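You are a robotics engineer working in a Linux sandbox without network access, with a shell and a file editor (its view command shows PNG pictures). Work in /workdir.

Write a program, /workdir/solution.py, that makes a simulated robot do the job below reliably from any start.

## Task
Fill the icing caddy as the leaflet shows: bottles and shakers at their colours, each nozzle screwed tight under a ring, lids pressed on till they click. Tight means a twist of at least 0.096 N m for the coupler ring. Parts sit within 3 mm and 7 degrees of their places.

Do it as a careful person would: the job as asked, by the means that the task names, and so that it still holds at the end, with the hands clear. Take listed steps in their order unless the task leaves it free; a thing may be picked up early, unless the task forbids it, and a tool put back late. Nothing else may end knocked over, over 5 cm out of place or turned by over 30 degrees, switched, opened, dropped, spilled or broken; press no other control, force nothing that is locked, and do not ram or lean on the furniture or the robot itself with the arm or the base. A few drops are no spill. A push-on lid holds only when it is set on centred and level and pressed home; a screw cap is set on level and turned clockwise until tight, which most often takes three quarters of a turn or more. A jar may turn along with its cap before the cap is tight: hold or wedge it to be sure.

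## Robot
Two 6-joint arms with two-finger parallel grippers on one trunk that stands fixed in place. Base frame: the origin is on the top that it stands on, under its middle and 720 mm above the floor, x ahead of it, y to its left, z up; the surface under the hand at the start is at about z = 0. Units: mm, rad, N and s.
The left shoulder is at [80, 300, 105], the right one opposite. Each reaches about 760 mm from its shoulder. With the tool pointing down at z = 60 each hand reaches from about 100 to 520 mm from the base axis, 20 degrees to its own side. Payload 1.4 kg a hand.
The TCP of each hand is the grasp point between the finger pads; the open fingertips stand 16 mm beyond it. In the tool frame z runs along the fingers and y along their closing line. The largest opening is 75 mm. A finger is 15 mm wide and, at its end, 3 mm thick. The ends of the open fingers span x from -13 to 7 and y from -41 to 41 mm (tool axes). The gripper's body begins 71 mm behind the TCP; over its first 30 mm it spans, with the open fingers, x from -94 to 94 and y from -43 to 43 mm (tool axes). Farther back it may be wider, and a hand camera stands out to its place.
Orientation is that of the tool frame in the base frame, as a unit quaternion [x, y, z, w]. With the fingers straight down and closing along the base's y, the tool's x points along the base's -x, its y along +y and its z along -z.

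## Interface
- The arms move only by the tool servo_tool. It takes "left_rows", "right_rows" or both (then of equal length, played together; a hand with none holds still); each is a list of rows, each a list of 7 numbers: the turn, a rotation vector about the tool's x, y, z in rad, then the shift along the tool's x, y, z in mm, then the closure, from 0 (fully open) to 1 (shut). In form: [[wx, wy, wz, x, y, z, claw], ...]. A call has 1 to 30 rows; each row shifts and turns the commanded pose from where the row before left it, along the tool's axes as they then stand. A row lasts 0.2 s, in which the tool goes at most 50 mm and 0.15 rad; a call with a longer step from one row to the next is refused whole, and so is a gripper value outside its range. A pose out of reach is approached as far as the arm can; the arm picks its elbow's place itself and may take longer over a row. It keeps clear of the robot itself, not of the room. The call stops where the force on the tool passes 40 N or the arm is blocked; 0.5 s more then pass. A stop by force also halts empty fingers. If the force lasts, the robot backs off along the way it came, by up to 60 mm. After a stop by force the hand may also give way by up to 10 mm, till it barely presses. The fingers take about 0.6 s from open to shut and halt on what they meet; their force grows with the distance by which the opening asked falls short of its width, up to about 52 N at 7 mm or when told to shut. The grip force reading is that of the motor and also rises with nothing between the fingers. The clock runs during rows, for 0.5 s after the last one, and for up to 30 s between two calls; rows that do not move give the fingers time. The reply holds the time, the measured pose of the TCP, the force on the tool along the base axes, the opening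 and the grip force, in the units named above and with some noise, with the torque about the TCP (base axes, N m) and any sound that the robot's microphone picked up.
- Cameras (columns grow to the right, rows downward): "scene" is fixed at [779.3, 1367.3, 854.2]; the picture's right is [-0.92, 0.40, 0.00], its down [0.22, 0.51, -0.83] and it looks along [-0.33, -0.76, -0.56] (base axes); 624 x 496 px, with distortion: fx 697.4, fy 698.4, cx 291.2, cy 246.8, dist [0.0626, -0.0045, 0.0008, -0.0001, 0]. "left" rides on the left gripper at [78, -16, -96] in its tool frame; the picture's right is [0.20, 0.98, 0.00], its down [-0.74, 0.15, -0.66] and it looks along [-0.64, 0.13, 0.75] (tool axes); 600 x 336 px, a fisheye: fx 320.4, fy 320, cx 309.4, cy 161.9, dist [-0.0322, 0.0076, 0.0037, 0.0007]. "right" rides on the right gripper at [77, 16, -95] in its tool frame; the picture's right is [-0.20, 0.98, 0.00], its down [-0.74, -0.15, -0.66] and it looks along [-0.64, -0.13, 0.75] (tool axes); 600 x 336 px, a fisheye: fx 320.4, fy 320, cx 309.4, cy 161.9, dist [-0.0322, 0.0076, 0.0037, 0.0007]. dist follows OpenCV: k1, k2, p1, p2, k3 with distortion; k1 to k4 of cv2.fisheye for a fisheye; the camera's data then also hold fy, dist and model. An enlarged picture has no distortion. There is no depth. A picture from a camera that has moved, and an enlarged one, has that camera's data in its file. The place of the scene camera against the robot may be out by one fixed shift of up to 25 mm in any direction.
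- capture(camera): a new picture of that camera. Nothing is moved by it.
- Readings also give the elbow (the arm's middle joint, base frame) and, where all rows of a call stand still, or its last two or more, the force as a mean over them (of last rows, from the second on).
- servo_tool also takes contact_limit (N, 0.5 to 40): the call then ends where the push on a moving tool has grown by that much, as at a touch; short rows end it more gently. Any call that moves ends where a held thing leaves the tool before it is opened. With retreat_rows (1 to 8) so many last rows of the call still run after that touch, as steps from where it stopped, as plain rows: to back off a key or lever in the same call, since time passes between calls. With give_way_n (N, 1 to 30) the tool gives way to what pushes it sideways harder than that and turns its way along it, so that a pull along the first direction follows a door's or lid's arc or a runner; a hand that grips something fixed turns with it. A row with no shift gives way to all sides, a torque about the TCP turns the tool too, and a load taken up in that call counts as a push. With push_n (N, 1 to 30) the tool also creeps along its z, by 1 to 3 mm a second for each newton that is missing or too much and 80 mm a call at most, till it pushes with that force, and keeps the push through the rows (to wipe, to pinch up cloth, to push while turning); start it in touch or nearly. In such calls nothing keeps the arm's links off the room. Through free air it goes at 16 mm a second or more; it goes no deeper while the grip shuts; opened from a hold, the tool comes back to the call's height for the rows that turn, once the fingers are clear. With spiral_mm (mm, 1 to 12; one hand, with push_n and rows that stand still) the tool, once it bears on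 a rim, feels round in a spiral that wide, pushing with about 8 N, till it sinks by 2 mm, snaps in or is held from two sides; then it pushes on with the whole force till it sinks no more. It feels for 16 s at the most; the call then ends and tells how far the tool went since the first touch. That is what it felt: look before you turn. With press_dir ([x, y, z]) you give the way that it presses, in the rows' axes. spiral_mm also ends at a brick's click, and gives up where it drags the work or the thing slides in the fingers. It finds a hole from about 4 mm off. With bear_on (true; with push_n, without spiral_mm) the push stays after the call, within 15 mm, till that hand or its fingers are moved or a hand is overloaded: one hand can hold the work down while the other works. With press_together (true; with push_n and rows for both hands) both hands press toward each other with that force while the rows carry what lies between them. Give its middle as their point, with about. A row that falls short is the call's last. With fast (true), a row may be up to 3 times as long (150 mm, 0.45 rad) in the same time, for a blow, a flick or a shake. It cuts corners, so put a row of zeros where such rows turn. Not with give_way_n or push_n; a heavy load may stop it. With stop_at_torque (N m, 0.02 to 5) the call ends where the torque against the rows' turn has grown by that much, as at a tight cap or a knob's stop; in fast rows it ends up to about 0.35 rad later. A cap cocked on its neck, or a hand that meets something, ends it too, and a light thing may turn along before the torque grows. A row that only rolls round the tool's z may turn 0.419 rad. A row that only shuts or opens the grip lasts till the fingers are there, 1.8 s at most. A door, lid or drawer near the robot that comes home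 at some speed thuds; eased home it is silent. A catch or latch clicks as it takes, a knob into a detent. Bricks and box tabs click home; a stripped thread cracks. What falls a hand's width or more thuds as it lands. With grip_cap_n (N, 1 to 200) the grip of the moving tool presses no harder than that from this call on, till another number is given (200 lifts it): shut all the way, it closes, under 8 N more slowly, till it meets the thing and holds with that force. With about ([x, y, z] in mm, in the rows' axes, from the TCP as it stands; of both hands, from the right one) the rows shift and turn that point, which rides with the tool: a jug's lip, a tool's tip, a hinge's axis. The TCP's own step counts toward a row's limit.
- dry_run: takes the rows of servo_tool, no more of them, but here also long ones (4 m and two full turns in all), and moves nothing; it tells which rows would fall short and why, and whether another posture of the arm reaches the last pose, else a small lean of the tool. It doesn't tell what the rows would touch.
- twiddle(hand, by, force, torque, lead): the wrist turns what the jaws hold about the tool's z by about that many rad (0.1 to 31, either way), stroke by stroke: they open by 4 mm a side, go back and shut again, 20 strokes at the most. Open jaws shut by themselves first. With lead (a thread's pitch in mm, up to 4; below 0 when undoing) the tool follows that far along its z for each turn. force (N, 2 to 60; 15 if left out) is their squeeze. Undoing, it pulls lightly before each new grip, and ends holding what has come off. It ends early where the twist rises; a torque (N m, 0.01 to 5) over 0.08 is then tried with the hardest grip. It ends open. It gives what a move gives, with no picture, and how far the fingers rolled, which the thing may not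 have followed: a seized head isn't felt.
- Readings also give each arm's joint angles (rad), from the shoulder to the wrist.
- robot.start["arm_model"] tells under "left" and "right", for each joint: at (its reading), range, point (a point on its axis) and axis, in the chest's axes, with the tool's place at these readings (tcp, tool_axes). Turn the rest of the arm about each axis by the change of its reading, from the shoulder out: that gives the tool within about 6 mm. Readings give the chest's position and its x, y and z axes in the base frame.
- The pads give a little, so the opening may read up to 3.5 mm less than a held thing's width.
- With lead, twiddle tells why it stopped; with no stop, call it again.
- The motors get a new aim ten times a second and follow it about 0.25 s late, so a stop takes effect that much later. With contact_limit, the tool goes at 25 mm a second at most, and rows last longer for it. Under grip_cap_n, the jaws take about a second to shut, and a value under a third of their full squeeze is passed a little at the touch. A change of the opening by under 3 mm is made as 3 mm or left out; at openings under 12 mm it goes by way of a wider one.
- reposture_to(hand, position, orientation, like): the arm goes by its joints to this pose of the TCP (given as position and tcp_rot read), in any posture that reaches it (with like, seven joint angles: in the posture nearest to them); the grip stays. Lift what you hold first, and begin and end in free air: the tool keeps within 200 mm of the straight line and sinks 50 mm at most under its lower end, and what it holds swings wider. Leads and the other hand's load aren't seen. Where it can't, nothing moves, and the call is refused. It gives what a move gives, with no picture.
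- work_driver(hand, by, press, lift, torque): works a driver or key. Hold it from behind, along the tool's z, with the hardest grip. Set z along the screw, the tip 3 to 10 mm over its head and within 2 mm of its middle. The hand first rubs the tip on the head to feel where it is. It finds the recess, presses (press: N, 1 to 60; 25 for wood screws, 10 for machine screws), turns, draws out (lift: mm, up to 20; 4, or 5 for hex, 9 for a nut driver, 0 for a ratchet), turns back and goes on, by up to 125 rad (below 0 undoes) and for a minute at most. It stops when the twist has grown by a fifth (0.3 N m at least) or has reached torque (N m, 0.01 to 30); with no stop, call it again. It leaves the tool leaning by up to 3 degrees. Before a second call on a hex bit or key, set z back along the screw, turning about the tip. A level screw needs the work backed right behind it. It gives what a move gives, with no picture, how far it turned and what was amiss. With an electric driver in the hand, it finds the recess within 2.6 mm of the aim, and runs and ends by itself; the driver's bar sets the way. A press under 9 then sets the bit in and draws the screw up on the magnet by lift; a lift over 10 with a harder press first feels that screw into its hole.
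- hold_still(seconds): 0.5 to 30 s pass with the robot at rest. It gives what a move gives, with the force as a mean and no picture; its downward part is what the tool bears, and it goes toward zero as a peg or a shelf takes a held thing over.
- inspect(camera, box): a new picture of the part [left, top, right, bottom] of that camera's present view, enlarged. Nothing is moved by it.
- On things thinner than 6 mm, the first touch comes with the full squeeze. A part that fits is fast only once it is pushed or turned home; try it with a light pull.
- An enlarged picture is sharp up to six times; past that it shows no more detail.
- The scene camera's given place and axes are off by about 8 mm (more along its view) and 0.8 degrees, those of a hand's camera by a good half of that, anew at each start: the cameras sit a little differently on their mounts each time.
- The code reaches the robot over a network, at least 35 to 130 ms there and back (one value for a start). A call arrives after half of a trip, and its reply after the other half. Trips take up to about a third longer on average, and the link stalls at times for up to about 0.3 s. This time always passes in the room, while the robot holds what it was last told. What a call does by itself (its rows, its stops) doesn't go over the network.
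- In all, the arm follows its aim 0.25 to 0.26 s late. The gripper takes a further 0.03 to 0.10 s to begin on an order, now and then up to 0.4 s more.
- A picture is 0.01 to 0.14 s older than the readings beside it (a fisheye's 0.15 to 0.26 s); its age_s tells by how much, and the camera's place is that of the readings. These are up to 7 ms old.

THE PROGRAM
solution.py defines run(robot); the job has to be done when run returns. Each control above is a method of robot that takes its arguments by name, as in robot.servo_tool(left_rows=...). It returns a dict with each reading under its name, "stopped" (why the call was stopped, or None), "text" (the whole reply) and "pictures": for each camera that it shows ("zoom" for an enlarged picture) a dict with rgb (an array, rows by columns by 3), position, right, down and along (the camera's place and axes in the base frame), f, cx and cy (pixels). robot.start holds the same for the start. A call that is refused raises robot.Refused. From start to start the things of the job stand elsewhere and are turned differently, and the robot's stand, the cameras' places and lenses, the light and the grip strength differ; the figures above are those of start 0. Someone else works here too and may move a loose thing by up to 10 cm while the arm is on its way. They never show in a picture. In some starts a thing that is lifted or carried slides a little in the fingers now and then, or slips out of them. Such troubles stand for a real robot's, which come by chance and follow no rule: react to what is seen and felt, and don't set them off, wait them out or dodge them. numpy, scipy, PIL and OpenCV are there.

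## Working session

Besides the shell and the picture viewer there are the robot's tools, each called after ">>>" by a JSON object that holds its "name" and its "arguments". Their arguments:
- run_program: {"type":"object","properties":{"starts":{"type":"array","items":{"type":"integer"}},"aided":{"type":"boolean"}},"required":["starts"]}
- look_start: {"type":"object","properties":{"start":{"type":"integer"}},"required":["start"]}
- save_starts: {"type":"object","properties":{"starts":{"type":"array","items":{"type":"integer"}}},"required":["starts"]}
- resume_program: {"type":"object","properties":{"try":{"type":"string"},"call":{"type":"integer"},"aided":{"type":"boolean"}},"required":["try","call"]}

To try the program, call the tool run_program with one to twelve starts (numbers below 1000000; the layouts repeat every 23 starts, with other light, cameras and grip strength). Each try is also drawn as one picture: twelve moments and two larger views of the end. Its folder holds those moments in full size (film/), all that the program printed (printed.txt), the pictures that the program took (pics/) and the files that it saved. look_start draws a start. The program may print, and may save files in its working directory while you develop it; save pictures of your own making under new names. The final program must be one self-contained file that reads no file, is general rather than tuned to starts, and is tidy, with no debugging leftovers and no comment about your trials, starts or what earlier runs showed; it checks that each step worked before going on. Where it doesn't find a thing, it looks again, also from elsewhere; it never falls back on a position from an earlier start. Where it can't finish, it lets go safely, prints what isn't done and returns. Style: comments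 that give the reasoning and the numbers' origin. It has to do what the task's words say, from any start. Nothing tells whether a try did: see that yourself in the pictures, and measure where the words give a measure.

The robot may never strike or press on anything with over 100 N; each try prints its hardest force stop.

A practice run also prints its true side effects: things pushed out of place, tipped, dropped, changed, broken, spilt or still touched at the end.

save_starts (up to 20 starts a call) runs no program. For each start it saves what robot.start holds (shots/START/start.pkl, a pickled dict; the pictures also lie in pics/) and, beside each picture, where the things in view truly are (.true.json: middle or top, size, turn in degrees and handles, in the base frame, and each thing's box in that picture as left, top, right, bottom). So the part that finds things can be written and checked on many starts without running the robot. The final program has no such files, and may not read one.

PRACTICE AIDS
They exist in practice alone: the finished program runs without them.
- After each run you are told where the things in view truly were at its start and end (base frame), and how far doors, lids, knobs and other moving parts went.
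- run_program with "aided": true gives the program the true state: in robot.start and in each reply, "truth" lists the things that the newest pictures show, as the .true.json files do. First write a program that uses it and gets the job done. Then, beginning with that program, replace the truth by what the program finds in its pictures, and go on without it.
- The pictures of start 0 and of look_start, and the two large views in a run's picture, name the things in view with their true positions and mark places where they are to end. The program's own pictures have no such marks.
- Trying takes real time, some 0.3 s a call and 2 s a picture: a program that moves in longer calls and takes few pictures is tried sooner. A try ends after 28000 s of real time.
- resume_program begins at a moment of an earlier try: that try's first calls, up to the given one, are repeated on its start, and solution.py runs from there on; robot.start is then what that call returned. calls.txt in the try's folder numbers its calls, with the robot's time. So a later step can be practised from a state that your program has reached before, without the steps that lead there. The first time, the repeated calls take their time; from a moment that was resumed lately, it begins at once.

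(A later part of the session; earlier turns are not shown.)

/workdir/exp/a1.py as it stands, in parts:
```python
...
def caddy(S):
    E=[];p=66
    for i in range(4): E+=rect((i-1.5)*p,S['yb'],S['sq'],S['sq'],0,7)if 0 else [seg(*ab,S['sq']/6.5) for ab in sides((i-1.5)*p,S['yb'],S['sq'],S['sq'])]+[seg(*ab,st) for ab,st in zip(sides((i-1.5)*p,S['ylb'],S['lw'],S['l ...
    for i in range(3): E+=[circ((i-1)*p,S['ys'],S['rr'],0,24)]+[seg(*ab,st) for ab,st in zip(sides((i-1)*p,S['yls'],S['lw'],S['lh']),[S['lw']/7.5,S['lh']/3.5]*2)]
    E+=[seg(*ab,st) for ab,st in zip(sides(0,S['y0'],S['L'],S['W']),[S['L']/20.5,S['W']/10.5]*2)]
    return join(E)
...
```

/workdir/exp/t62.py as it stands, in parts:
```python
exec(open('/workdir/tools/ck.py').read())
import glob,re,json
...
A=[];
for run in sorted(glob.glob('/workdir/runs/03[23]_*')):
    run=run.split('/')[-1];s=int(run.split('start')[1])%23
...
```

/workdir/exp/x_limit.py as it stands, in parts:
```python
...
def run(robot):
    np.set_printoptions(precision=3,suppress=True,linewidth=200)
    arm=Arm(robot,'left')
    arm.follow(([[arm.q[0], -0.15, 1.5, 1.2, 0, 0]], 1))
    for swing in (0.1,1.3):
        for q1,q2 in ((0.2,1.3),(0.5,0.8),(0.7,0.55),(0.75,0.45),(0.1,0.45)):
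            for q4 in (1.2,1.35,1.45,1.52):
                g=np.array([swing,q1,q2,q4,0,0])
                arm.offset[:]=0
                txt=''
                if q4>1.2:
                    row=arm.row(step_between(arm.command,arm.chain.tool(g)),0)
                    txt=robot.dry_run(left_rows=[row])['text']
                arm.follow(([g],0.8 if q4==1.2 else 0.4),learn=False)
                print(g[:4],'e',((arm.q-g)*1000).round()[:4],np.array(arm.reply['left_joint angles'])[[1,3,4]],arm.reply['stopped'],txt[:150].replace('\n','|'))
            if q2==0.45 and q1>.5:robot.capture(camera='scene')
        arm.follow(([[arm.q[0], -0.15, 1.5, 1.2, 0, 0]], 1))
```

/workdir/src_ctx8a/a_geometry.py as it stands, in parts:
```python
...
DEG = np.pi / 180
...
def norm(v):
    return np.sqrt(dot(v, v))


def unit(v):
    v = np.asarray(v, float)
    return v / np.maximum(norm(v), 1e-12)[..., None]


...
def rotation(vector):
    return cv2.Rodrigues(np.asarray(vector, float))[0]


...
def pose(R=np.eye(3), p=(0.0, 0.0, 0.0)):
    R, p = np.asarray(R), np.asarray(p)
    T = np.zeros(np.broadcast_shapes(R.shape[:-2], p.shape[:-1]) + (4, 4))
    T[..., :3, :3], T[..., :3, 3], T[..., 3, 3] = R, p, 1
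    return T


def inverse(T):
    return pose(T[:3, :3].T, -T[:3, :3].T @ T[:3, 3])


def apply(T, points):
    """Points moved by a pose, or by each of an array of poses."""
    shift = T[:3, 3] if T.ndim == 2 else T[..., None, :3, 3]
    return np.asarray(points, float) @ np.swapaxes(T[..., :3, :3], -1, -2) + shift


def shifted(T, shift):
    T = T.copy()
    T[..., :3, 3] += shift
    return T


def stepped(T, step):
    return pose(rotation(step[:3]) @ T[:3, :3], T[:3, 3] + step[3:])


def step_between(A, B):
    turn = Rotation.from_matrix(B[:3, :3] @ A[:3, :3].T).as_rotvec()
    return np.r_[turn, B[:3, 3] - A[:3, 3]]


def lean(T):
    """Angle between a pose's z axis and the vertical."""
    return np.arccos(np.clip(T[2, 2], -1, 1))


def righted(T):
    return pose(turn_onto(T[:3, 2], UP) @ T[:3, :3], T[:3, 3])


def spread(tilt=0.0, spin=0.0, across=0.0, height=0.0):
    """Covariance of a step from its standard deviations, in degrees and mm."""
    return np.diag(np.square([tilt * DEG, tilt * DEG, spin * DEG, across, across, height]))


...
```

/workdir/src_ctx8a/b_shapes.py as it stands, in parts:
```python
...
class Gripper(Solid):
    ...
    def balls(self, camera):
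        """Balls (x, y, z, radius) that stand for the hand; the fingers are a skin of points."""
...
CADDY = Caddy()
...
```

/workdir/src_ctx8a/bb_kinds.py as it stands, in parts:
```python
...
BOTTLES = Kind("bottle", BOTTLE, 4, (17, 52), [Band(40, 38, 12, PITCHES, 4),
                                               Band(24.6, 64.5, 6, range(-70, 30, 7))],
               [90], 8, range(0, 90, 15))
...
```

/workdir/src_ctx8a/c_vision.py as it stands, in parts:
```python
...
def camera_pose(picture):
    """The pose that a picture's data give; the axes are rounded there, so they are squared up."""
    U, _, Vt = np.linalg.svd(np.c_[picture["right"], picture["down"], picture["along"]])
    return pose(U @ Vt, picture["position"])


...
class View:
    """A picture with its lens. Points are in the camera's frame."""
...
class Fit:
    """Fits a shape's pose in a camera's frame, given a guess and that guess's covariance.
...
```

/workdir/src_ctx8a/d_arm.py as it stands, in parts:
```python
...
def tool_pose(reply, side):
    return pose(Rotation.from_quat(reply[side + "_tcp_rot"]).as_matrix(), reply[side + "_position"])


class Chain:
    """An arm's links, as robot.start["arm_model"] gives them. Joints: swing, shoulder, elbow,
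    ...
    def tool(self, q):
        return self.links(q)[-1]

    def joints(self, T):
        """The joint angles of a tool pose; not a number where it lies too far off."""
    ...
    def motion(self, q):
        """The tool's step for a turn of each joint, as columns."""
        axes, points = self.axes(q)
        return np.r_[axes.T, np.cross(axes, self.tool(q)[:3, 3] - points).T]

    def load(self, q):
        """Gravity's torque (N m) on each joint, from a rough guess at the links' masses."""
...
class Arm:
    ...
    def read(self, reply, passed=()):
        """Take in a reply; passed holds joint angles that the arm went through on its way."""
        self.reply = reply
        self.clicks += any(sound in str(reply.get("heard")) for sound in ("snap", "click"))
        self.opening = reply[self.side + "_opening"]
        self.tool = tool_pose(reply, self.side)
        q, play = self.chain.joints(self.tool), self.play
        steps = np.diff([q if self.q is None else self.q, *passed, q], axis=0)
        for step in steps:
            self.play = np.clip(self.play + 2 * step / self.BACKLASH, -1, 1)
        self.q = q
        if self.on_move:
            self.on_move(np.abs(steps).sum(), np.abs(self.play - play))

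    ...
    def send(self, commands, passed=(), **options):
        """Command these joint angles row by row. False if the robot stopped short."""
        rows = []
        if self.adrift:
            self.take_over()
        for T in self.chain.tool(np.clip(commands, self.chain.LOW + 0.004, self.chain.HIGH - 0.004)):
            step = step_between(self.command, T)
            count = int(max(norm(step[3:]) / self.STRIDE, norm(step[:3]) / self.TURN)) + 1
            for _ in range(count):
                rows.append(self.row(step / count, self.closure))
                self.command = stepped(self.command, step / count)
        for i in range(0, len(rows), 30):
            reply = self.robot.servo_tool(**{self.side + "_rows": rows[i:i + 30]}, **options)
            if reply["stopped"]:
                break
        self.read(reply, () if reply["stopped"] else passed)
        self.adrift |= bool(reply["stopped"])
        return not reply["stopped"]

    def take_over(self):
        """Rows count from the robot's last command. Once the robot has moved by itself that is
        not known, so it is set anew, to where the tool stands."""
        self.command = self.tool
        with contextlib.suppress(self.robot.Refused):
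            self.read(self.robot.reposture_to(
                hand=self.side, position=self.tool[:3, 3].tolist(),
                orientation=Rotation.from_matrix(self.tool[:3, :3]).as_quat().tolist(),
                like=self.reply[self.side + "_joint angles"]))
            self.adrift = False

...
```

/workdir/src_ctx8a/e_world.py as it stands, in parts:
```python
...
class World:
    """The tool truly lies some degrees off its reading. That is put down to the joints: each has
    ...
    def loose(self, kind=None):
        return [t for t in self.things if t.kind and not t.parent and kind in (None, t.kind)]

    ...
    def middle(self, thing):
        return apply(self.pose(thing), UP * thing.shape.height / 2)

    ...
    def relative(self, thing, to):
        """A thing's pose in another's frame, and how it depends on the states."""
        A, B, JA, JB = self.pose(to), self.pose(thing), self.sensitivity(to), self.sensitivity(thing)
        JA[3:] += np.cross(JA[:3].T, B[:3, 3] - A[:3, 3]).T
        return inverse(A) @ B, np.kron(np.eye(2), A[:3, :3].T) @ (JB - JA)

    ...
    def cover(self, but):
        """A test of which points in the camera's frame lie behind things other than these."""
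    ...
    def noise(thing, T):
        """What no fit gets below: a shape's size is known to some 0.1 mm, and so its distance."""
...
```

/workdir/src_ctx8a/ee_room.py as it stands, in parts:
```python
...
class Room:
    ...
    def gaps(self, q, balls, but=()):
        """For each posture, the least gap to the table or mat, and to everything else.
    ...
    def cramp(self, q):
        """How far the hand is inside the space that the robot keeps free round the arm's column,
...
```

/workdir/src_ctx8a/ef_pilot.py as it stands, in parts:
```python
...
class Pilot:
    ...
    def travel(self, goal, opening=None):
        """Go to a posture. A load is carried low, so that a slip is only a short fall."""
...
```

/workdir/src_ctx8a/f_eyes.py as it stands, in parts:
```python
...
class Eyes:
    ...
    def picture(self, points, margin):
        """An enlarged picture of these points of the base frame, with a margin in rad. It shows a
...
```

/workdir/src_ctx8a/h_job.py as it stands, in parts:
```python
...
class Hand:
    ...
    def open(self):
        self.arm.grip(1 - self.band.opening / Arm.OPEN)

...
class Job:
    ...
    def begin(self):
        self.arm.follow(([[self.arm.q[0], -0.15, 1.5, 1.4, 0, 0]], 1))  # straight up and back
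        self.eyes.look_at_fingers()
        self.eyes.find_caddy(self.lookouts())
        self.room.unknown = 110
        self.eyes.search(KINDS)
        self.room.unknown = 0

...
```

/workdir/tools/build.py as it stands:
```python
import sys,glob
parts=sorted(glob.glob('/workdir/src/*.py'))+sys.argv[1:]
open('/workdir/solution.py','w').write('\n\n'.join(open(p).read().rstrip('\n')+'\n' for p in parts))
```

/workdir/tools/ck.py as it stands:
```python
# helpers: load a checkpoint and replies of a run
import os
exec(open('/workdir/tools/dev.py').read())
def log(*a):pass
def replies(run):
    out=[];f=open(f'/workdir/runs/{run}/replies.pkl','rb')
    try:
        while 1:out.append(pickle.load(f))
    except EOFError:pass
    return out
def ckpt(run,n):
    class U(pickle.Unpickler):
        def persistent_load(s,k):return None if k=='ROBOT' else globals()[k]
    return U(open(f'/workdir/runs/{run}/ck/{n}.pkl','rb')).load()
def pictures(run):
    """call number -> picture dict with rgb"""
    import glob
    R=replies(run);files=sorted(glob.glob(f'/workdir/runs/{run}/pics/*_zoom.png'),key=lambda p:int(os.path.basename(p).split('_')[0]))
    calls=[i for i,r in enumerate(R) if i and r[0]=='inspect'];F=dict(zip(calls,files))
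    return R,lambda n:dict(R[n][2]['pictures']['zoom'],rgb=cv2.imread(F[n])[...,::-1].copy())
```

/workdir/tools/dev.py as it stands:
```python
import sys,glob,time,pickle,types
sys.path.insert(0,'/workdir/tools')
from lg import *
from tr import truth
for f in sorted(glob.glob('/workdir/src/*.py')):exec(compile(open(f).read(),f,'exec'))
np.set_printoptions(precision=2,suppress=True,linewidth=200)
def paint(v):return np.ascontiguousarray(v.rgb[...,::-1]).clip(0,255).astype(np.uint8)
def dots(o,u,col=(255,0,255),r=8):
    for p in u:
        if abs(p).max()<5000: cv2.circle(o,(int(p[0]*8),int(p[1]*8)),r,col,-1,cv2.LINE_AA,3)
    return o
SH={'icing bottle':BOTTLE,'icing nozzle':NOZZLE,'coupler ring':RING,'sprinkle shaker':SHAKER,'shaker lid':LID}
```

View /tmp/h.png

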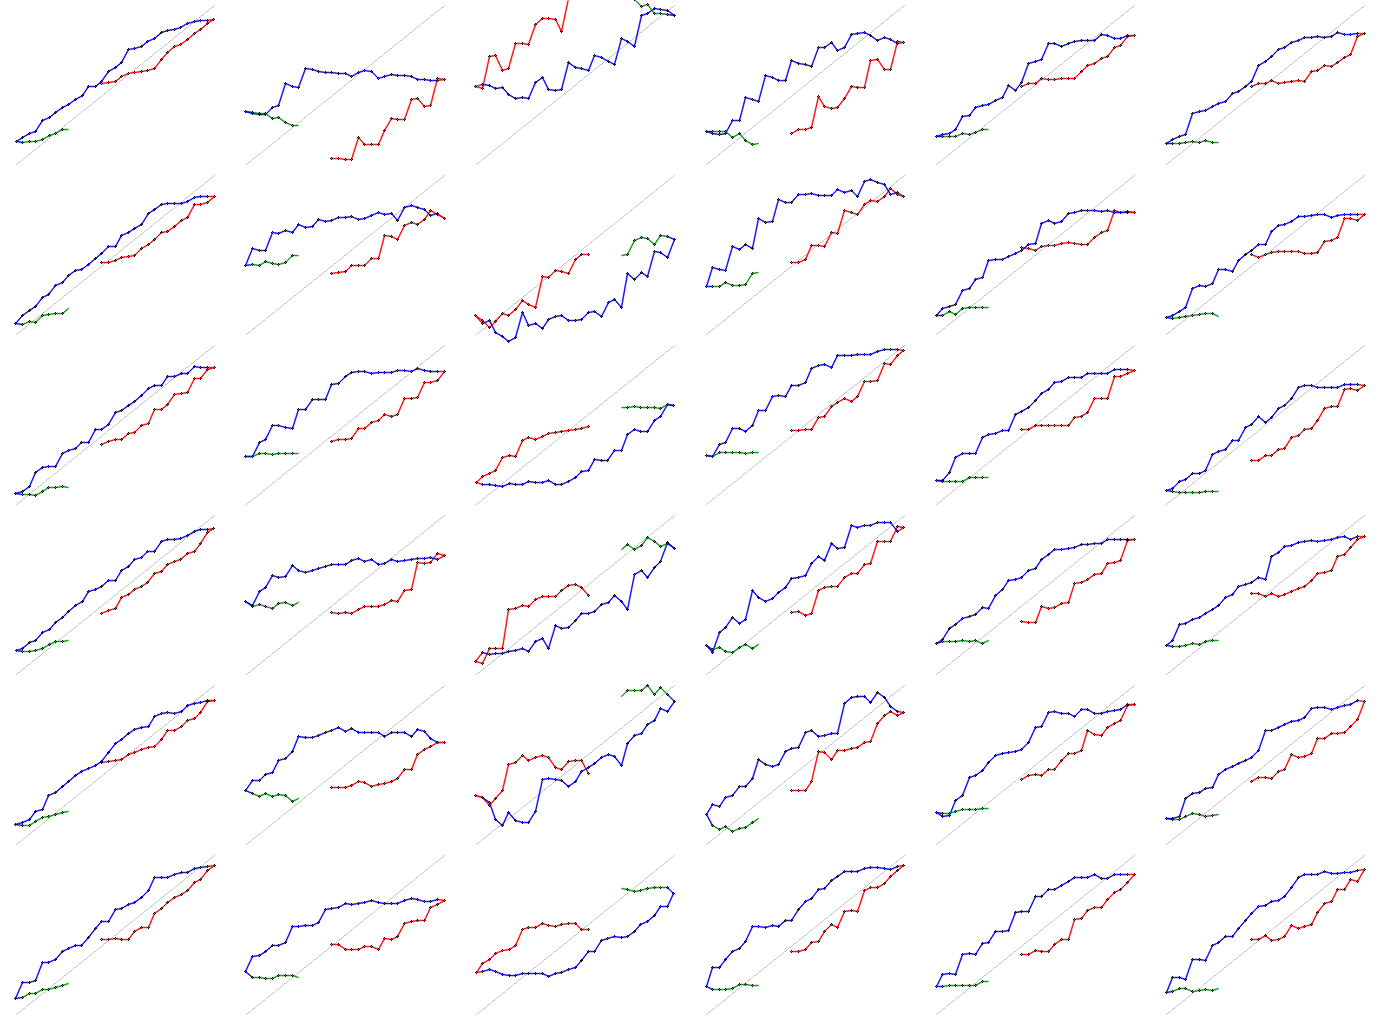

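```bash
cd /workdir; export OPENBLAS_NUM_THREADS=1; cat > exp/t64.py <<'E'
exec(open('/workdir/tools/ck.py').read())
import glob
def moves(run):
    R=replies(run);side='left' if any('left_rows' in r[1] for r in R[1:30]) else 'right'
    ch=Chain(side);cmd=tool_pose(R[0],side);q=ch.joints(cmd);out=[];known=True
    for n,(name,kw,rep) in enumerate(R[1:],1):
        if name=='reposture_to':
            cmd=pose(Rotation.from_quat(kw['orientation']).as_matrix(),kw['position']);known=True;q=ch.joints(tool_pose(rep,side))
        elif name=='servo_tool':
            C=[ch.joints(cmd)]
            for r in kw[side+'_rows']:
                r=np.array(r);cmd=stepped(cmd,np.r_[cmd[:3,:3]@r[:3],cmd[:3,:3]@r[3:6]]);C.append(ch.joints(cmd))
            q1=ch.joints(tool_pose(rep,side))
            if rep['stopped']:known=False
            if known:out.append(dict(n=n,C=np.array(C),q0=q,q=q1,load=ch.load(q1),open=rep[side+'_opening'],rows=len(C)-1,kw=[k for k in kw if 'rows' not in k]))
            q=q1
    return out
A={}
for run in sorted(glob.glob('/workdir/runs/03[23]_*')):
    run=run.split('/')[-1];A[run]=moves(run);print(run,len(A[run]))
pickle.dump(A,open('exp/moves.pkl','wb'))
E
timeout 550 python3 exp/t64.py | tail -3
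cat > exp/t65.py <<'E'
import pickle,numpy as np
np.set_printoptions(precision=1,suppress=True,linewidth=200)
A=pickle.load(open('/workdir/exp/moves.pkl','rb'))
for k in (0,1,2,3,4,5):
  print('joint',k)
  for run,M in A.items():
    X=[];y=[]
    for m in M:
        C=m['C'][:,k]
        if len(C)<6 or np.ptp(m['C'][-3:],axis=0).max()>1e-5 or m['kw']:continue
        d=np.diff(C);nz=np.nonzero(np.abs(d)>1e-5)[0]
        if not len(nz):continue
        w=np.sign(d[nz[-1]])
        # travel of the command in its last direction
        back=C[-1]-(C.min() if w>0 else C.max())
        if abs(back)<0.07 or (m['q'][k]-m['q0'][k])*w<0.03 or m['q'][2]<0.7:continue
        L=abs(m['load'][k]);X.append([w,w*L,1,m['load'][k]]);y.append((C[-1]-m['q'][k])*1000)
    X=np.array(X);y=np.array(y)
    if k in(0,4,5):X=X[:,[0,2]]
    w=np.ones(len(y))
    for _ in range(8):
        b=np.linalg.lstsq(X*w[:,None],y*w,rcond=None)[0];r=y-X@b;s=1.48*np.median(abs(r));w=1/np.sqrt(1+(r/2/s)**2)
    if k<4 or run[-1] in '07':print('  ',run[4:],len(y),b,'sd %.1f'%s)
E
timeout 300 python3 exp/t65.py
```

```text
033_start61 493
033_start64 678
033_start67 601
joint 0
   start16 75 [ 7.6 -0.6] sd 1.8
   start17 71 [ 7.3 -1.8] sd 3.4
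   start19 64 [ 6.2 -0.1] sd 2.9
   start2 87 [ 6.7 -0.3] sd 3.0
   start6 79 [ 5.1 -0.2] sd 3.3
   start7 65 [7.1 0.3] sd 2.4
   start47 34 [7.2 0.2] sd 1.6
   start49 68 [8.7 0.8] sd 1.9
   start51 78 [ 9.3 -0.7] sd 2.0
   start54 65 [ 7.5 -2.2] sd 2.9
   start55 64 [ 6.8 -0.5] sd 2.7
   start57 48 [ 5.7 -1.4] sd 2.0
   start58 36 [ 7.4 -0.5] sd 2.0
   start59 28 [ 6.5 -0.1] sd 2.4
   start60 31 [ 7.2 -1. ] sd 2.0
   start61 62 [7.9 0.5] sd 3.4
   start64 156 [ 8.7 -1.5] sd 4.3
   start67 121 [ 7.5 -0.7] sd 2.8
joint 1
   start16 110 [12.7  1.3  6.1 -1.7] sd 4.8
   start17 110 [ 7.2  2.   0.6 -0.8] sd 4.0
   start19 80 [ 5.8  2.2  1.4 -0.8] sd 3.8
   start2 101 [ 5.4  1.9 -2.5 -0.2] sd 4.8
   start6 97 [ 6.3  2.2 -1.3  0. ] sd 5.6
   start7 88 [ 1.9  2.6 -0.4 -0.7] sd 2.6
   start47 43 [ 5.8  2.  -4.1  0. ] sd 4.2
   start49 73 [ 5.5  2.3 -4.2  0.3] sd 5.1
   start51 67 [ 6.3  2.3 -0.1 -0.5] sd 4.6
   start54 54 [ 6.2  2.4 -3.7 -0.5] sd 5.4
   start55 84 [ 4.5  2.3  1.4 -0.9] sd 3.7
   start57 58 [ 6.8  2.1 -4.5  0.1] sd 5.3
   start58 76 [ 9.8  1.6 -1.2 -0.5] sd 4.1
   start59 29 [15.9  0.7  9.7 -1.6] sd 6.8
   start60 30 [ 1.6  3.   1.2 -1.2] sd 4.9
   start61 48 [ 2.9  2.7 -6.2  0. ] sd 4.8
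   start64 198 [12.4  1.4  3.5 -1.8] sd 8.8
   start67 102 [ 8.1  1.9 -0.7 -0.6] sd 4.1
joint 2
   start16 194 [ 2.5  3.2 13.2 -2.2] sd 8.9
   start17 201 [  6.6   2.5  46.9 -10. ] sd 8.5
   start19 142 [19.6 -0.4 18.2 -4.6] sd 5.9
   start2 159 [16.1  0.1  5.2 -0.8] sd 7.2
   start6 164 [-0.2  3.4 32.1 -7.8] sd 9.9
   start7 151 [ 25.8  -1.6 -12.5   2. ] sd 5.7
   start47 86 [12.6  1.5 10.  -3. ] sd 5.9
   start49 149 [10.6  1.5 39.5 -9. ] sd 6.1
   start51 141 [35.3 -3.4  4.3 -0.9] sd 8.5
   start54 132 [  7.6   2.3 -13.2   2.5] sd 5.9
   start55 153 [ 10.4   1.9 -23.4   4.5] sd 8.0
   start57 110 [ 16.9  -0.1  51.1 -11.1] sd 8.8
   start58 123 [ 26.2  -1.4 -10.6   1.6] sd 5.5
   start59 46 [61.1 -9.7  9.5 -3.1] sd 13.7
   start60 51 [36.8 -3.1  2.5 -1.5] sd 6.4
   start61 115 [ 4.2  2.8 22.7 -5.8] sd 6.5
   start64 249 [-15.7   6.1 -18.5   6.1] sd 17.9
   start67 164 [18.6 -0.2 -5.9  0.2] sd 7.5
joint 3
   start16 169 [11.   9.1 -3.2 -2.5] sd 6.3
   start17 186 [13.3  2.2 -4.3  1.7] sd 6.8
   start19 122 [14.7  5.5 -1.   5.7] sd 5.5
   start2 140 [10.2  6.1 -3.7 -1.7] sd 5.9
   start6 151 [11.5  4.6 -0.8 -2.8] sd 7.2
   start7 130 [15.6  1.6  0.3 -2.6] sd 6.3
   start47 84 [16.   7.6  3.7 -7.6] sd 7.0
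   start49 140 [16.2  4.6 -1.   0.7] sd 5.4
   start51 143 [16.5  2.6 -1.6 -6.1] sd 7.3
   start54 127 [14.4  6.1 -0.6 -4.8] sd 4.5
   start55 141 [15.8  4.8 -1.2 -5.7] sd 5.4
   start57 107 [13.1  8.4 -2.2  1.5] sd 7.6
   start58 90 [14.8  4.9 -0.2 -5.4] sd 5.8
   start59 50 [15.6  1.8 -0.3 -0.7] sd 7.9
   start60 44 [11.3  4.  -2.3 -1.9] sd 8.4
   start61 109 [15.3  2.9  2.1 -4.7] sd 4.6
   start64 212 [10.8 10.7 -6.1 -5.9] sd 10.7
   start67 162 [15.3  5.8  1.  -0.6] sd 7.7
joint 4
   start17 34 [16.4  0. ] sd 4.6
   start7 16 [16.3  0.8] sd 3.3
   start47 20 [17.6  3. ] sd 5.7
   start57 38 [17.8  2.5] sd 4.4
   start60 25 [17.7  0.7] sd 5.5
   start67 58 [18.3  4.3] sd 3.9
joint 5
   start17 118 [13.1 -0.4] sd 3.4
   start7 92 [14.1  0.3] sd 3.2
   start47 31 [13.3  1.3] sd 2.0
   start57 51 [11.7 -1.3] sd 2.9
   start60 29 [13.1 -0.4] sd 3.3
   start67 120 [15.1 -0.1] sd 3.2
```

```bash
cd /workdir; export OPENBLAS_NUM_THREADS=1; cat > exp/t66.py <<'E'
exec(open('/workdir/tools/ck.py').read())
import glob,json
from scipy.optimize import least_squares
np.set_printoptions(precision=2,suppress=True,linewidth=200)
ch=Chain('left')
def Jinv(q,S,lam,wr):
    J=ch.motion(q)*np.array([wr]*3+[1e-3]*3)[:,None]
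    return J.T@np.linalg.solve(J@J.T+lam**2*np.eye(6),np.r_[0,0,0,S*1e-3])
for s in (58,60):
    D=pickle.load(open(f'/workdir/runs/035_start{s}/cal.pkl','rb'))
    O=[o for o in D['out'] if o['score']>.5 and o['shown']>.4]
    for o in O:
        o['load']=ch.load(o['q']);C=np.linalg.inv(o['H']+1e-6*np.eye(6))+World.noise(type('T',(),{'shape':CADDY}),o['pose'])
        J=np.kron(np.eye(2),(ch.tool(o['q'])@D['mount'])[:3,:3].T)@ch.motion(o['q'])
        J[3:]+=np.cross(J[:3].T,(o['pose'][:3,3]-inverse(D['mount'])[:3,3])).T
        o['C0']=C;o['J']=J
    def run(mode,lam=0.0,sl=0.12,show=False):
        for o in O:o['W']=np.linalg.inv(np.linalg.cholesky(o['C0']+o['J']@o['J'].T*(sl*DEG)**2))
        def res(x,raw=False):
            off,bend,play,tilt,mt,cd,S=x[:6]*DEG,x[6:12]*DEG,x[12:18]*DEG,x[18:20]*DEG,x[20:26]*[DEG,DEG,DEG,1,1,1],x[26:29],x[29:32]
            mount=stepped(D['mount'],mt);cad=stepped(D['caddy'],np.r_[0,0,cd[2]*DEG,cd[:2],0]);cad[2,3]=6
            ch.tilt=np.eye(3);out=[]
            for o in O:
                q=o['q']+off+bend*o['load']-play*o['play']
                if mode=='lin':q=q+Jinv(o['q'],S,lam,1)
                if mode=='lin2':q=q+Jinv(q,S,lam,1)
                if mode=='inv':
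                    q0=q.copy()
                    for _ in range(6):q=q0+Jinv(q,S,lam,1)
                ch.tilt=rotation([*tilt,0]);T=ch.tool(q);ch.tilt=np.eye(3)
                if mode=='shift':T=shifted(T,S)
                e=step_between(o['pose'],inverse(T@mount)@cad);out.append(e if raw else o['W']@e)
            if raw:return np.array(out)
            pr=np.r_[x[:6]/[.5,2,2,4,4,4],x[6:12]/[.01,.2,.3,1,1.5,.01],(x[12:18]-[.17,.04,0,.24,.22,.37])/.15,x[18:20]/1,x[20:23]/.15,x[23:26]/.7,x[29:32]/30,x[26:29]/[30,30,3]]
            return np.r_[np.ravel(out),pr]
        x=np.zeros(32);x[:6]=D['errors'][:6]/DEG
        r=least_squares(res,x,loss='soft_l1',f_scale=2,max_nfev=25);x=r.x
        print(s,mode,lam,'cost %.0f'%r.cost,'n',len(O)*6,'off',x[:6],'bend',x[7:11],'tilt',x[18:20],'S',x[29:],'caddy',D['caddy'][:2,3]+x[26:28])
        return x
    print(np.sort([o['q'][2] for o in O])[:20])
    run('none');run('shift')
    for lam in (0.0,.02,.04):run('lin',lam)
    run('inv',.02)
E
timeout 570 python3 exp/t66.py; grep -o '"name": "icing caddy[^}]*}' shots/12/pics/000_scene.true.json shots/14/pics/000_scene.true.json
```

```text
[0.54 0.56 0.57 0.61 0.63 0.65 0.66 0.67 0.69 0.69 0.71 0.71 0.77 0.78 0.78 0.85 0.85 0.85 0.87 0.88]
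58 none 0.0 cost 73 n 348 off [-0.01  0.61 -1.16 -4.72  1.77  0.46] bend [0.04 0.06 0.15 1.05] tilt [ 0.08 -0.94] S [0. 0. 0.] caddy [397.62 136.82]
58 shift 0.0 cost 73 n 348 off [-0.01  0.6  -1.06 -4.78  1.77  0.46] bend [0.04 0.05 0.16 1.06] tilt [ 0.08 -0.94] S [-3.5   0.9   0.27] caddy [394.18 137.7 ]
58 lin 0.0 cost 63 n 348 off [-0.01  0.58 -0.23 -5.2   1.76  0.42] bend [ 0.05 -0.01  0.27  1.1 ] tilt [ 0.03 -1.17] S [-16.74   2.89   2.07] caddy [380.06 139.92]
58 lin 0.02 cost 69 n 348 off [-0.02  0.56 -0.64 -5.18  1.87  0.38] bend [0.03 0.04 0.24 1.07] tilt [ 0.14 -0.87] S [4.94 2.92 1.81] caddy [402.53 139.51]
58 lin 0.04 cost 67 n 348 off [-0.02  0.58 -0.61 -5.17  1.91  0.34] bend [0.04 0.04 0.22 1.03] tilt [ 0.17 -0.94] S [2.57 4.94 1.82] caddy [399.9  141.15]
58 inv 0.02 cost 67 n 348 off [-0.04  0.6  -0.77 -4.98  1.85  0.39] bend [0.04 0.03 0.16 0.98] tilt [ 0.13 -1.  ] S [ 1.85 15.28  0.87] caddy [399.72 151.26]
[0.58 0.66 0.68 0.74 0.76 0.79 0.82 0.84 0.84 0.84 0.85 0.86 0.87 0.88 0.89 0.94 0.95 0.98 1.02 1.03]
60 none 0.0 cost 49 n 300 off [ 0.03  0.58  1.49  3.79 -1.55  2.86] bend [ 0.05 -0.12  0.55  1.47] tilt [ 0.18 -1.37] S [0. 0. 0.] caddy [357.94 146.88]
60 shift 0.0 cost 36 n 300 off [ 0.03  0.69 -0.31  4.85 -1.57  2.86] bend [0.04 0.05 0.25 1.51] tilt [ 0.12 -1.41] S [ 1.14 -0.57 -4.91] caddy [358.12 146.93]
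60 lin 0.0 cost 33 n 300 off [ 0.04  0.76 -0.39  4.89 -1.48  2.78] bend [0.04 0.06 0.21 1.56] tilt [ 0.06 -1.42] S [-0.67 -8.78 -4.87] caddy [356.29 139.02]
60 lin 0.02 cost 30 n 300 off [ 0.02  0.9   0.23  4.55 -1.6   2.85] bend [0.03 0.03 0.23 1.38] tilt [-0.02 -1.64] S [16.79 -6.63 -3.5 ] caddy [373.12 141.34]
60 lin 0.04 cost 32 n 300 off [ 0.02  0.73  0.21  4.65 -1.58  2.85] bend [0.03 0.02 0.24 1.42] tilt [ 0.05 -1.55] S [11.72 -3.05 -4.21] caddy [367.46 144.93]
60 inv 0.02 cost 33 n 300 off [-0.    0.69 -0.1   4.73 -1.59  2.83] bend [0.04 0.03 0.25 1.42] tilt [ 0.11 -1.39] S [12.96 11.79 -5.01] caddy [370.21 158.59]
```

```bash
cd /workdir; cat > exp/x_cal2.py <<'E'
import pickle
def log(*a):pass
def run(robot):
    np.set_printoptions(precision=3,suppress=True,linewidth=200)
    j=Job(robot);W,arm,P,E,room=j.world,j.arm,j.pilot,j.eyes,j.room
    j.begin()
    things=[W.caddy]+[t for t in W.loose() if lean(t.local)<.1]
    rng=np.random.default_rng(1)
    q=rng.uniform([-1.4,0,0.42,0.3,-.5,-2],[0.9,1.15,2.0,1.35,.5,2],(200000,6))
    T=W.chain.tool(q);C=T@W.camera.local
    ok=(T[:,2,3]>110)&(T[:,2,3]<220)&(T[:,2,2]<-.7)
    q,C=q[ok],C[ok]
    pts=np.array([W.middle(t) for t in things]);wt=np.array([3 if t is W.caddy else 1 if t.kind is BOTTLES else .5 for t in things])
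    loc=np.einsum('nji,nkj->nki',C[:,:3,:3],pts-C[:,None,:3,3])
    fl=loc[...,:2]/np.maximum(loc[...,2:],1)
    vis=(np.abs(fl[...,0])<1.0)&(np.abs(fl[...,1])<0.42)&(norm(loc)<380)
    ok=vis@wt>=2
    q,vis=q[ok],vis[ok]
    ok=(np.minimum(*room.gaps(q,P.balls(0,sparse=3)))>35)&(room.cramp(q)<-15)
    q,vis=q[ok],vis[ok];print(len(q),np.histogram(q[:,2],[.4,.5,.6,.7,.9,1.2,1.6,2.2])[0])
    sel=[]
    for a,b,n in ((.4,.5,7),(.5,.6,7),(.6,.7,7),(.7,.9,8),(.9,1.2,10),(1.2,1.6,14),(1.6,2.2,14)):
        c=np.flatnonzero((q[:,2]>a)&(q[:,2]<b));sel+=list(rng.permutation(c)[:n])
    sel.sort(key=lambda i:q[i,5])
    out=[]
    for i in sel:
        try:P.travel(q[i],0)
        except Trouble as t:print(t);continue
        ms=[];left=list(np.flatnonzero(vis[i]))
        for _ in range(2):
            if not left:break
            cam=W.pose(W.camera)[:3,3];rays=unit(pts-cam)
            grp=[k for k in left if rays[k]@rays[left[0]]>.82][:4];left=[k for k in left if k not in grp]
            view=View(E.picture(np.vstack([apply(things[k].local,things[k].shape.skin) if k else apply(W.caddy.local,CADDY.border[0]) for k in grp]),0.1))
            for k in grp:
                t=things[k];guess,J=W.relative(t,W.camera)
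                cov=J@W.P@J.T+W.noise(t,guess)+spread(0.7,0.7,5,5)
                f=Fit(view,t.shape,guess,cov,W.cover([t]),3)
                if f.score>0.35:
                    f=Fit(view,t.shape,f.pose,spread(1.5,1.5,3,6),W.cover([t]),1)
                    if f.score>.5 and f.shown>.3:ms.append(dict(k=k,guess=f.guess,H=f.information,pull=f.pull,noise=W.noise(t,f.guess),score=f.score,shown=f.shown))
        out.append(dict(q=arm.q.copy(),play=arm.play.copy(),ms=ms))
    pickle.dump(dict(out=out,errors=W.errors,mount=W.camera.local,things=[(t.kind.name if t.kind else 'caddy',t.local) for t in things]),open('cal.pkl','wb'))
    print(len(out),sum(len(o['ms']) for o in out))
E
python3 tools/build.py exp/x_cal2.py
```

```text
(no output)
```

>>> {"name": "run_program", "arguments": {"starts": [58,60]}}

```text
start 58: the program ran to its end; ended at 308 s after 214 calls; force stops 0; side effects: none; picture: runs/036_start58/film.png
truly, at the start (base frame, mm): sprinkle shaker middle [585.0, 567.0, 32.0], turned -39.0 degrees; icing bottle middle [534.0, 368.0, 49.0], turned -161.0 degrees; icing nozzle middle [376.0, 363.0, 22.0], turned -158.0 degrees; icing bottle middle [658.0, 339.0, 49.0], turned -135.0 degrees; icing nozzle middle [255.0, 350.0, 16.0], turned 18.0 degrees; icing bottle middle [660.0, 433.0, 49.0], turned 177.0 degrees; icing nozzle middle [235.0, 220.0, 22.0], turned -97.0 degrees; icing bottle middle [718.0, 400.0, 49.0], turned -135.0 degrees; icing nozzle middle [197.0, 129.0, 22.0], turned -54.0 degrees; sprinkle shaker middle [441.0, 625.0, 26.0], turned -22.0 degrees; sprinkle shaker middle [447.0, 414.0, 32.0], turned 77.0 degrees; coupler ring middle [209.0, 53.0, 14.0], turned -135.0 degrees; coupler ring middle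 [159.0, 4.0, 14.0], turned -135.0 degrees; coupler ring middle [118.0, 130.0, 11.0], turned -42.0 degrees; coupler ring middle [110.0, 53.0, 14.0], turned -135.0 degrees; shaker lid middle [258.0, 4.0, 13.0], turned -135.0 degrees
truly, at the end (base frame, mm): sprinkle shaker middle [585.0, 567.0, 32.0], turned -39.0 degrees; icing bottle middle [534.0, 368.0, 49.0], turned -161.0 degrees; icing nozzle middle [376.0, 363.0, 22.0], turned -158.0 degrees; icing bottle middle [658.0, 339.0, 49.0], turned -135.0 degrees; icing nozzle middle [255.0, 350.0, 16.0], turned 18.0 degrees; icing bottle middle [660.0, 433.0, 49.0], turned 177.0 degrees; icing nozzle middle [235.0, 220.0, 22.0], turned -97.0 degrees; icing bottle middle [718.0, 400.0, 49.0], turned -135.0 degrees; icing nozzle middle [197.0, 129.0, 22.0], turned -54.0 degrees; sprinkle shaker middle [441.0, 625.0, 26.0], turned -22.0 degrees; sprinkle shaker middle [447.0, 414.0, 32.0], turned 77.0 degrees; coupler ring middle [209.0, 53.0, 14.0], turned -135.0 degrees; coupler ring middle [159.0, 4.0, 14.0], turned -135.0 degrees; coupler ring middle [118.0, 130.0, 11.0], turned -42.0 degrees; coupler ring middle [110.0, 53.0, 14.0], turned -135.0 degrees; shaker lid middle [258.0, 4.0, 13.0], turned -135.0 degrees
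7701 [  93  172  175  513 1162 3001 2585]
the arm met something on its way
the arm met something on its way
65 165

start 60: the program ran to its end; ended at 371 s after 248 calls; force stops 0; side effects: none; picture: runs/036_start60/film.png
truly, at the start (base frame, mm): sprinkle shaker middle [548.0, 616.0, 16.0], turned -130.0 degrees; icing bottle middle [597.0, 400.0, 49.0], turned -135.0 degrees; icing nozzle middle [392.0, 305.0, 22.0], turned 158.0 degrees; icing bottle middle [697.0, 300.0, 49.0], turned 11.0 degrees; icing nozzle middle [340.0, 286.0, 22.0], turned 54.0 degrees; icing bottle middle [658.0, 460.0, 49.0], turned -135.0 degrees; icing nozzle middle [137.0, 226.0, 16.0], turned 82.0 degrees; icing bottle middle [684.0, 406.0, 49.0], turned 138.0 degrees; icing nozzle middle [145.0, 202.0, 8.0], turned 38.0 degrees; sprinkle shaker middle [533.0, 513.0, 32.0], turned -134.0 degrees; sprinkle shaker middle [475.0, 356.0, 32.0], turned -79.0 degrees; coupler ring middle [209.0, 53.0, 14.0], turned -135.0 degrees; coupler ring middle [133.0, -11.0, 14.0], turned 68.0 degrees; coupler ring middle [182.0, 105.0, 14.0], turned -30.0 degrees; coupler ring middle [60.0, 148.0, 8.0], turned 47.0 degrees; shaker lid middle [258.0, 4.0, 13.0], turned -135.0 degrees
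truly, at the end (base frame, mm): sprinkle shaker middle [548.0, 616.0, 16.0], turned -130.0 degrees; icing bottle middle [597.0, 400.0, 49.0], turned -135.0 degrees; icing nozzle middle [392.0, 305.0, 22.0], turned 158.0 degrees; icing bottle middle [697.0, 300.0, 49.0], turned 11.0 degrees; icing nozzle middle [340.0, 286.0, 22.0], turned 54.0 degrees; icing bottle middle [658.0, 460.0, 49.0], turned -135.0 degrees; icing nozzle middle [137.0, 226.0, 16.0], turned 82.0 degrees; icing bottle middle [684.0, 406.0, 49.0], turned 138.0 degrees; icing nozzle middle [145.0, 202.0, 8.0], turned 38.0 degrees; sprinkle shaker middle [533.0, 513.0, 32.0], turned -134.0 degrees; sprinkle shaker middle [475.0, 356.0, 32.0], turned -79.0 degrees; coupler ring middle [182.0, 105.0, 14.0], turned -30.0 degrees; shaker lid middle [258.0, 4.0, 13.0], turned -135.0 degrees; shaker lid middle [209.0, -46.0, 13.0], turned -135.0 degrees; shaker lid middle [326.0, -57.0, 13.0], turned -21.0 degrees; flags drawer middle [437.0, -484.0, 42.0], slid to 0.0 (shut 0.0, open 220.0)
truly, parts that move: flags drawer slides from 0 (shut) to 220 (open) mm: 0 at the start, 0 to 0 on the way, 0 at the end
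7241 [  79  150  152  468 1118 2816 2458]
the arm met something on its way
the arm met something on its way
65 180
```

```bash
cd /workdir; export OPENBLAS_NUM_THREADS=1; cat > exp/cal_fit.py <<'E'
exec(open('/workdir/tools/ck.py').read())
import glob,json,sys
np.set_printoptions(precision=2,suppress=True,linewidth=220)
ch=Chain('left')
def Jinv(q,e,lam):
    J=ch.motion(q)*np.array([1]*3+[1e-3]*3)[:,None]
    return J.T@np.linalg.solve(J@J.T+lam**2*np.eye(6),e*[1,1,1,1e-3,1e-3,1e-3])
def load(s):
    D=pickle.load(open(f'/workdir/runs/036_start{s}/cal.pkl','rb'))
    T={}
    for ss in (s%23,s%23+23):
      for f in glob.glob(f'/workdir/shots/{ss}/pics/*.true.json'):
        for t in json.load(open(f))['things']:
            if 'centre' in t:T[(t['name'],)+tuple(t['centre'])]=1
    th=[];tru=[]
    for name,L in D['things']:
        c=[np.array(k[1:]) for k in T if name in k[0] and 'board' not in k[0] and 'leaf' not in k[0]]
        c=min(c,key=lambda c:norm(c[:2]-L[:2,3])) if c else None
        ok=c is not None and norm(c[:2]-L[:2,3])<32
        L=righted(L);L[2,3]=6 if L[2,3]>3 else 0
        if ok:L[:2,3]=c[:2]
        th.append(L);tru.append(ok)
    O=[o for o in D['out'] if o['ms']]
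    for o in O:
        o['load']=ch.load(o['q'])
        for m in o['ms']:
            soft=np.linalg.inv(np.eye(6)+m['H']@m['noise']);H=soft@m['H'];g=soft@m['pull']
            v,V=np.linalg.eigh((H+H.T)/2);v=np.maximum(v,1e-9);m['L']=(V*np.sqrt(v)).T;m['b']=(V/np.sqrt(v)).T@g
            R=(ch.tool(o['q'])@D['mount'])[:3,:3]
            J=np.kron(np.eye(2),R.T)@ch.motion(o['q'])
            J[3:]+=np.cross(J[:3].T,(m['guess'][:3,3]-inverse(D['mount'])[:3,3])).T
            m['J']=m['L']@J
    old=pickle.load(open(f'/workdir/runs/035_start{s}/cal.pkl','rb'))
    for o in old['out']:
        if o['score']>.5 and o['shown']>.4:
            C=np.linalg.inv(o['H']+1e-6*np.eye(6))+World.noise(type('T',(),{'shape':CADDY}),o['pose'])
            L=np.linalg.inv(np.linalg.cholesky(C));R=(ch.tool(o['q'])@D['mount'])[:3,:3]
            J=np.kron(np.eye(2),R.T)@ch.motion(o['q']);J[3:]+=np.cross(J[:3].T,(o['pose'][:3,3]-inverse(D['mount'])[:3,3])).T
            O.append(dict(q=o['q'],play=o['play'],load=ch.load(o['q']),ms=[dict(k=0,guess=o['pose'],L=L,b=np.zeros(6),J=L@J)]))
    return D,O,th,tru
def solve(s,data,mode,lam=0.01,sl=0.08,rot='tilt',ecc=0,verbose=False,tie=None):
    D,O,th,tru=data;n=len(th)
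    for o in O:
        J=np.vstack([m['J'] for m in o['ms']]);o['W']=np.linalg.inv(np.linalg.cholesky(np.eye(len(J))+J@J.T*(sl*DEG)**2))
        o['Ji']=np.array([Jinv(o['q'],e,lam) for e in np.eye(6)]).T
    def model(x,o):
        off,bend,play,tilt,S=x[:6]*DEG,x[6:12]*DEG,x[12:18]*DEG,x[18:20]*DEG,x[26:29]
        q=o['q']+off+bend*o['load']-play*o['play']+DEG*(x[29:35]*np.sin(o['q']*max(ecc,1))+x[35:41]*np.cos(o['q']*max(ecc,1)))
        if mode=='lin':q=q+o['Ji']@np.r_[0,0,0,S]
        if mode=='lin2':q=q+Jinv(q,np.r_[0,0,0,S],lam)
        if rot=='J':q=q+o['Ji']@np.r_[tilt,0,0,0,0]
        if rot=='tilt':ch.tilt=rotation([*tilt,0])
        T=ch.tool(q);ch.tilt=np.eye(3)
        if mode=='shift':T=shifted(T,S)
        return T
    N=41
    def res(x):
        mount=stepped(D['mount'],x[20:26]*[DEG,DEG,DEG,1,1,1])
        P=[stepped(L,np.r_[0,0,x[N+3*i+2]*DEG,x[N+3*i:N+3*i+2],0]) for i,L in enumerate(th)]
        out=[]
        for o in O:
            C=inverse(model(x,o)@mount)
            out.append(o['W']@np.concatenate([m['L']@step_between(m['guess'],C@P[m['k']])-m['b'] for m in o['ms']]))
        pr=np.r_[x[:6]/[2,2,2,4,4,4],x[6:12]/[.01,.2,.3,1,1.5,.01],(x[12:18]-[.17,.04,0,.24,.22,.37])/.15,x[18:20]/1,x[20:23]/.15,x[23:26]/.7,x[26:29]/30,x[29:41]/(1 if ecc else 1e-3),
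                 np.concatenate([x[N+3*i:N+3*i+3]/([.4,.4,20] if t else [30,30,20]) for i,t in enumerate(tru)])]
        return out,pr
    x=np.zeros(N+3*n);x[:6]=D['errors'][:6]/DEG;x[26]=4.4*x[3]
    flat=lambda x:(lambda a:np.r_[np.concatenate(a[0]),a[1]])(res(x))
    for it in range(3):
        r=flat(x)
        if it<2:Jm=np.array([(flat(x+1e-3*e)-r)/1e-3 for e in np.eye(len(x))]).T
        dx=np.zeros(len(x))
        for _ in range(5):
            w=1/np.sqrt(1+((r+Jm@dx)/2.5)**2) if it or _ else np.ones(len(r));w[-len(res(x)[1]):]=1
            dx=np.linalg.lstsq(Jm*w[:,None],-r*w,rcond=None)[0]
        x=x+dx
    out,pr=res(x);r=np.concatenate(out)
    cost=(2.5**2*np.log(1+(r/2.5)**2)).sum()+pr@pr
    by=[np.mean([np.mean(e**2) for e,o in zip(out,O) if a<o['q'][2]<b]) for a,b in((.3,.55),(.55,.7),(.7,1),(1,3))]
    print(s,mode,lam,rot,'ecc',ecc,'cost %.0f'%cost,'n',len(r),np.array(by),'off',x[:6],'bend',x[7:11],'tilt',x[18:20],'S',x[26:29],flush=True)
    if verbose:print('   play',x[12:18],'ecc',x[29:41],'mount',x[20:26])
    return x
if __name__=='__main__':
    s=int(sys.argv[1]);data=load(s)
    for a in eval(sys.argv[2]):solve(s,data,**a)
E
L="[dict(mode='shift'),dict(mode='lin',lam=0.003),dict(mode='lin',lam=0.01),dict(mode='lin',lam=0.02),dict(mode='lin',lam=0.01,rot='J'),dict(mode='lin',lam=0.01,rot='none'),dict(mode='lin',lam=0.01,ecc=1,verbose=1)]"
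(timeout 560 python3 exp/cal_fit.py 58 "$L" > /tmp/a58 2>&1 &  timeout 560 python3 exp/cal_fit.py 60 "$L" > /tmp/a60 2>&1; wait); cat /tmp/a58 /tmp/a60
```

```text
58 shift 0.01 tilt ecc 0 cost 1794 n 1338 [10.03  0.79  0.82  2.9 ] off [ 0.47  0.53 -2.13 -4.09  1.74  0.3 ] bend [ 0.04  0.15 -0.1   0.9 ] tilt [ 0.04 -0.96] S [-25.34   1.26  -3.67]
58 lin 0.003 tilt ecc 0 cost 1457 n 1338 [11.36  1.19  0.64  2.59] off [ 0.48  0.11  1.96 -6.17  1.8   0.39] bend [ 0.05 -0.2   0.5   1.11] tilt [ 0.11 -1.15] S [-21.46   1.51   5.2 ]
58 lin 0.01 tilt ecc 0 cost 1302 n 1338 [9.41 1.08 0.49 2.54] off [ 0.49  0.39  0.46 -5.59  1.76  0.36] bend [ 0.05 -0.04  0.35  1.03] tilt [ 0.06 -1.2 ] S [-22.87   1.33   3.1 ]
58 lin 0.02 tilt ecc 0 cost 1668 n 1338 [9.82 0.99 0.62 2.69] off [ 0.48  0.65 -1.46 -4.55  1.69  0.31] bend [0.04 0.11 0.05 0.8 ] tilt [-0.02 -1.23] S [-25.1    1.3   -1.27]
58 lin 0.01 J ecc 0 cost 1539 n 1338 [9.97 1.06 0.67 3.18] off [ 0.45  0.34  2.12 -5.76  1.55  0.38] bend [-0.02 -0.35  0.69  0.63] tilt [-0.19 -0.64] S [-22.59   1.06   7.47]
58 lin 0.01 none ecc 0 cost 1722 n 1338 [9.29 1.2  0.77 3.92] off [ 0.45 -0.52  0.95 -5.64  1.65  0.34] bend [ 0.02 -0.13  0.3  -0.05] tilt [ 0. -0.] S [-22.7    1.05   3.46]
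58 lin 0.01 tilt ecc 1 cost 1275 n 1338 [9.11 0.98 0.47 2.49] off [ 0.58 -0.13  0.28 -6.24  1.93  0.36] bend [ 0.06 -0.06  0.34  1.88] tilt [ 0.06 -1.16] S [-22.67   1.31   2.49]
   play [ 0.17 -0.01 -0.02  0.02  0.09  0.03] ecc [ 0.08  0.08  0.19  0.66  0.31 -0.07 -0.1   0.37  0.02  0.47 -0.19 -0.03] mount [-0.05  0.05  0.02  0.11 -0.27 -0.06]
60 shift 0.01 tilt ecc 0 cost 1295 n 1380 [6.01 0.98 0.82 2.45] off [-0.43  0.91 -2.11  5.75 -1.66  2.84] bend [0.03 0.19 0.11 1.38] tilt [ 0.05 -1.32] S [17.29 -3.74 -8.75]
60 lin 0.003 tilt ecc 0 cost 802 n 1380 [0.8  0.59 0.45 2.35] off [-0.41  0.89  0.3   4.53 -1.62  2.82] bend [0.03 0.   0.3  1.56] tilt [ 0.03 -1.62] S [19.08 -3.71 -3.45]
60 lin 0.01 tilt ecc 0 cost 812 n 1380 [0.88 0.59 0.44 2.36] off [-0.41  0.88  0.46  4.43 -1.62  2.83] bend [ 0.03 -0.01  0.33  1.62] tilt [ 0.03 -1.62] S [19.31 -3.74 -3.01]
60 lin 0.02 tilt ecc 0 cost 850 n 1380 [1.2  0.61 0.45 2.38] off [-0.4   0.88  0.46  4.38 -1.61  2.82] bend [ 0.03 -0.    0.35  1.68] tilt [ 0.03 -1.62] S [19.65 -3.8  -2.85]
60 lin 0.01 J ecc 0 cost 1208 n 1380 [1.06 0.7  0.79 3.16] off [-0.43  0.76  1.16  4.42 -1.87  2.88] bend [-0.05 -0.19  0.66  1.  ] tilt [-0.22 -0.73] S [18.43 -4.35  1.56]
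60 lin 0.01 none ecc 0 cost 1523 n 1380 [1.21 0.88 1.23 3.85] off [-0.4  -0.23  0.36  4.49 -1.82  2.81] bend [ 0.   -0.02  0.24  0.01] tilt [-0.  0.] S [19.02 -4.44 -2.44]
60 lin 0.01 tilt ecc 1 cost 788 n 1380 [0.8  0.57 0.42 2.34] off [-0.31  0.19  0.83  3.73 -1.31  2.8 ] bend [ 0.07 -0.02  0.37  0.57] tilt [ 0.04 -1.6 ] S [19.55 -3.81 -2.75]
   play [ 0.19  0.05 -0.01  0.02  0.09  0.01] ecc [ 0.14 -0.08 -0.12  0.52 -0.33 -0.05 -0.11  0.38 -0.06  0.24 -0.34 -0.03] mount [-0.11  0.05  0.03  0.01 -0.23  0.12]
```

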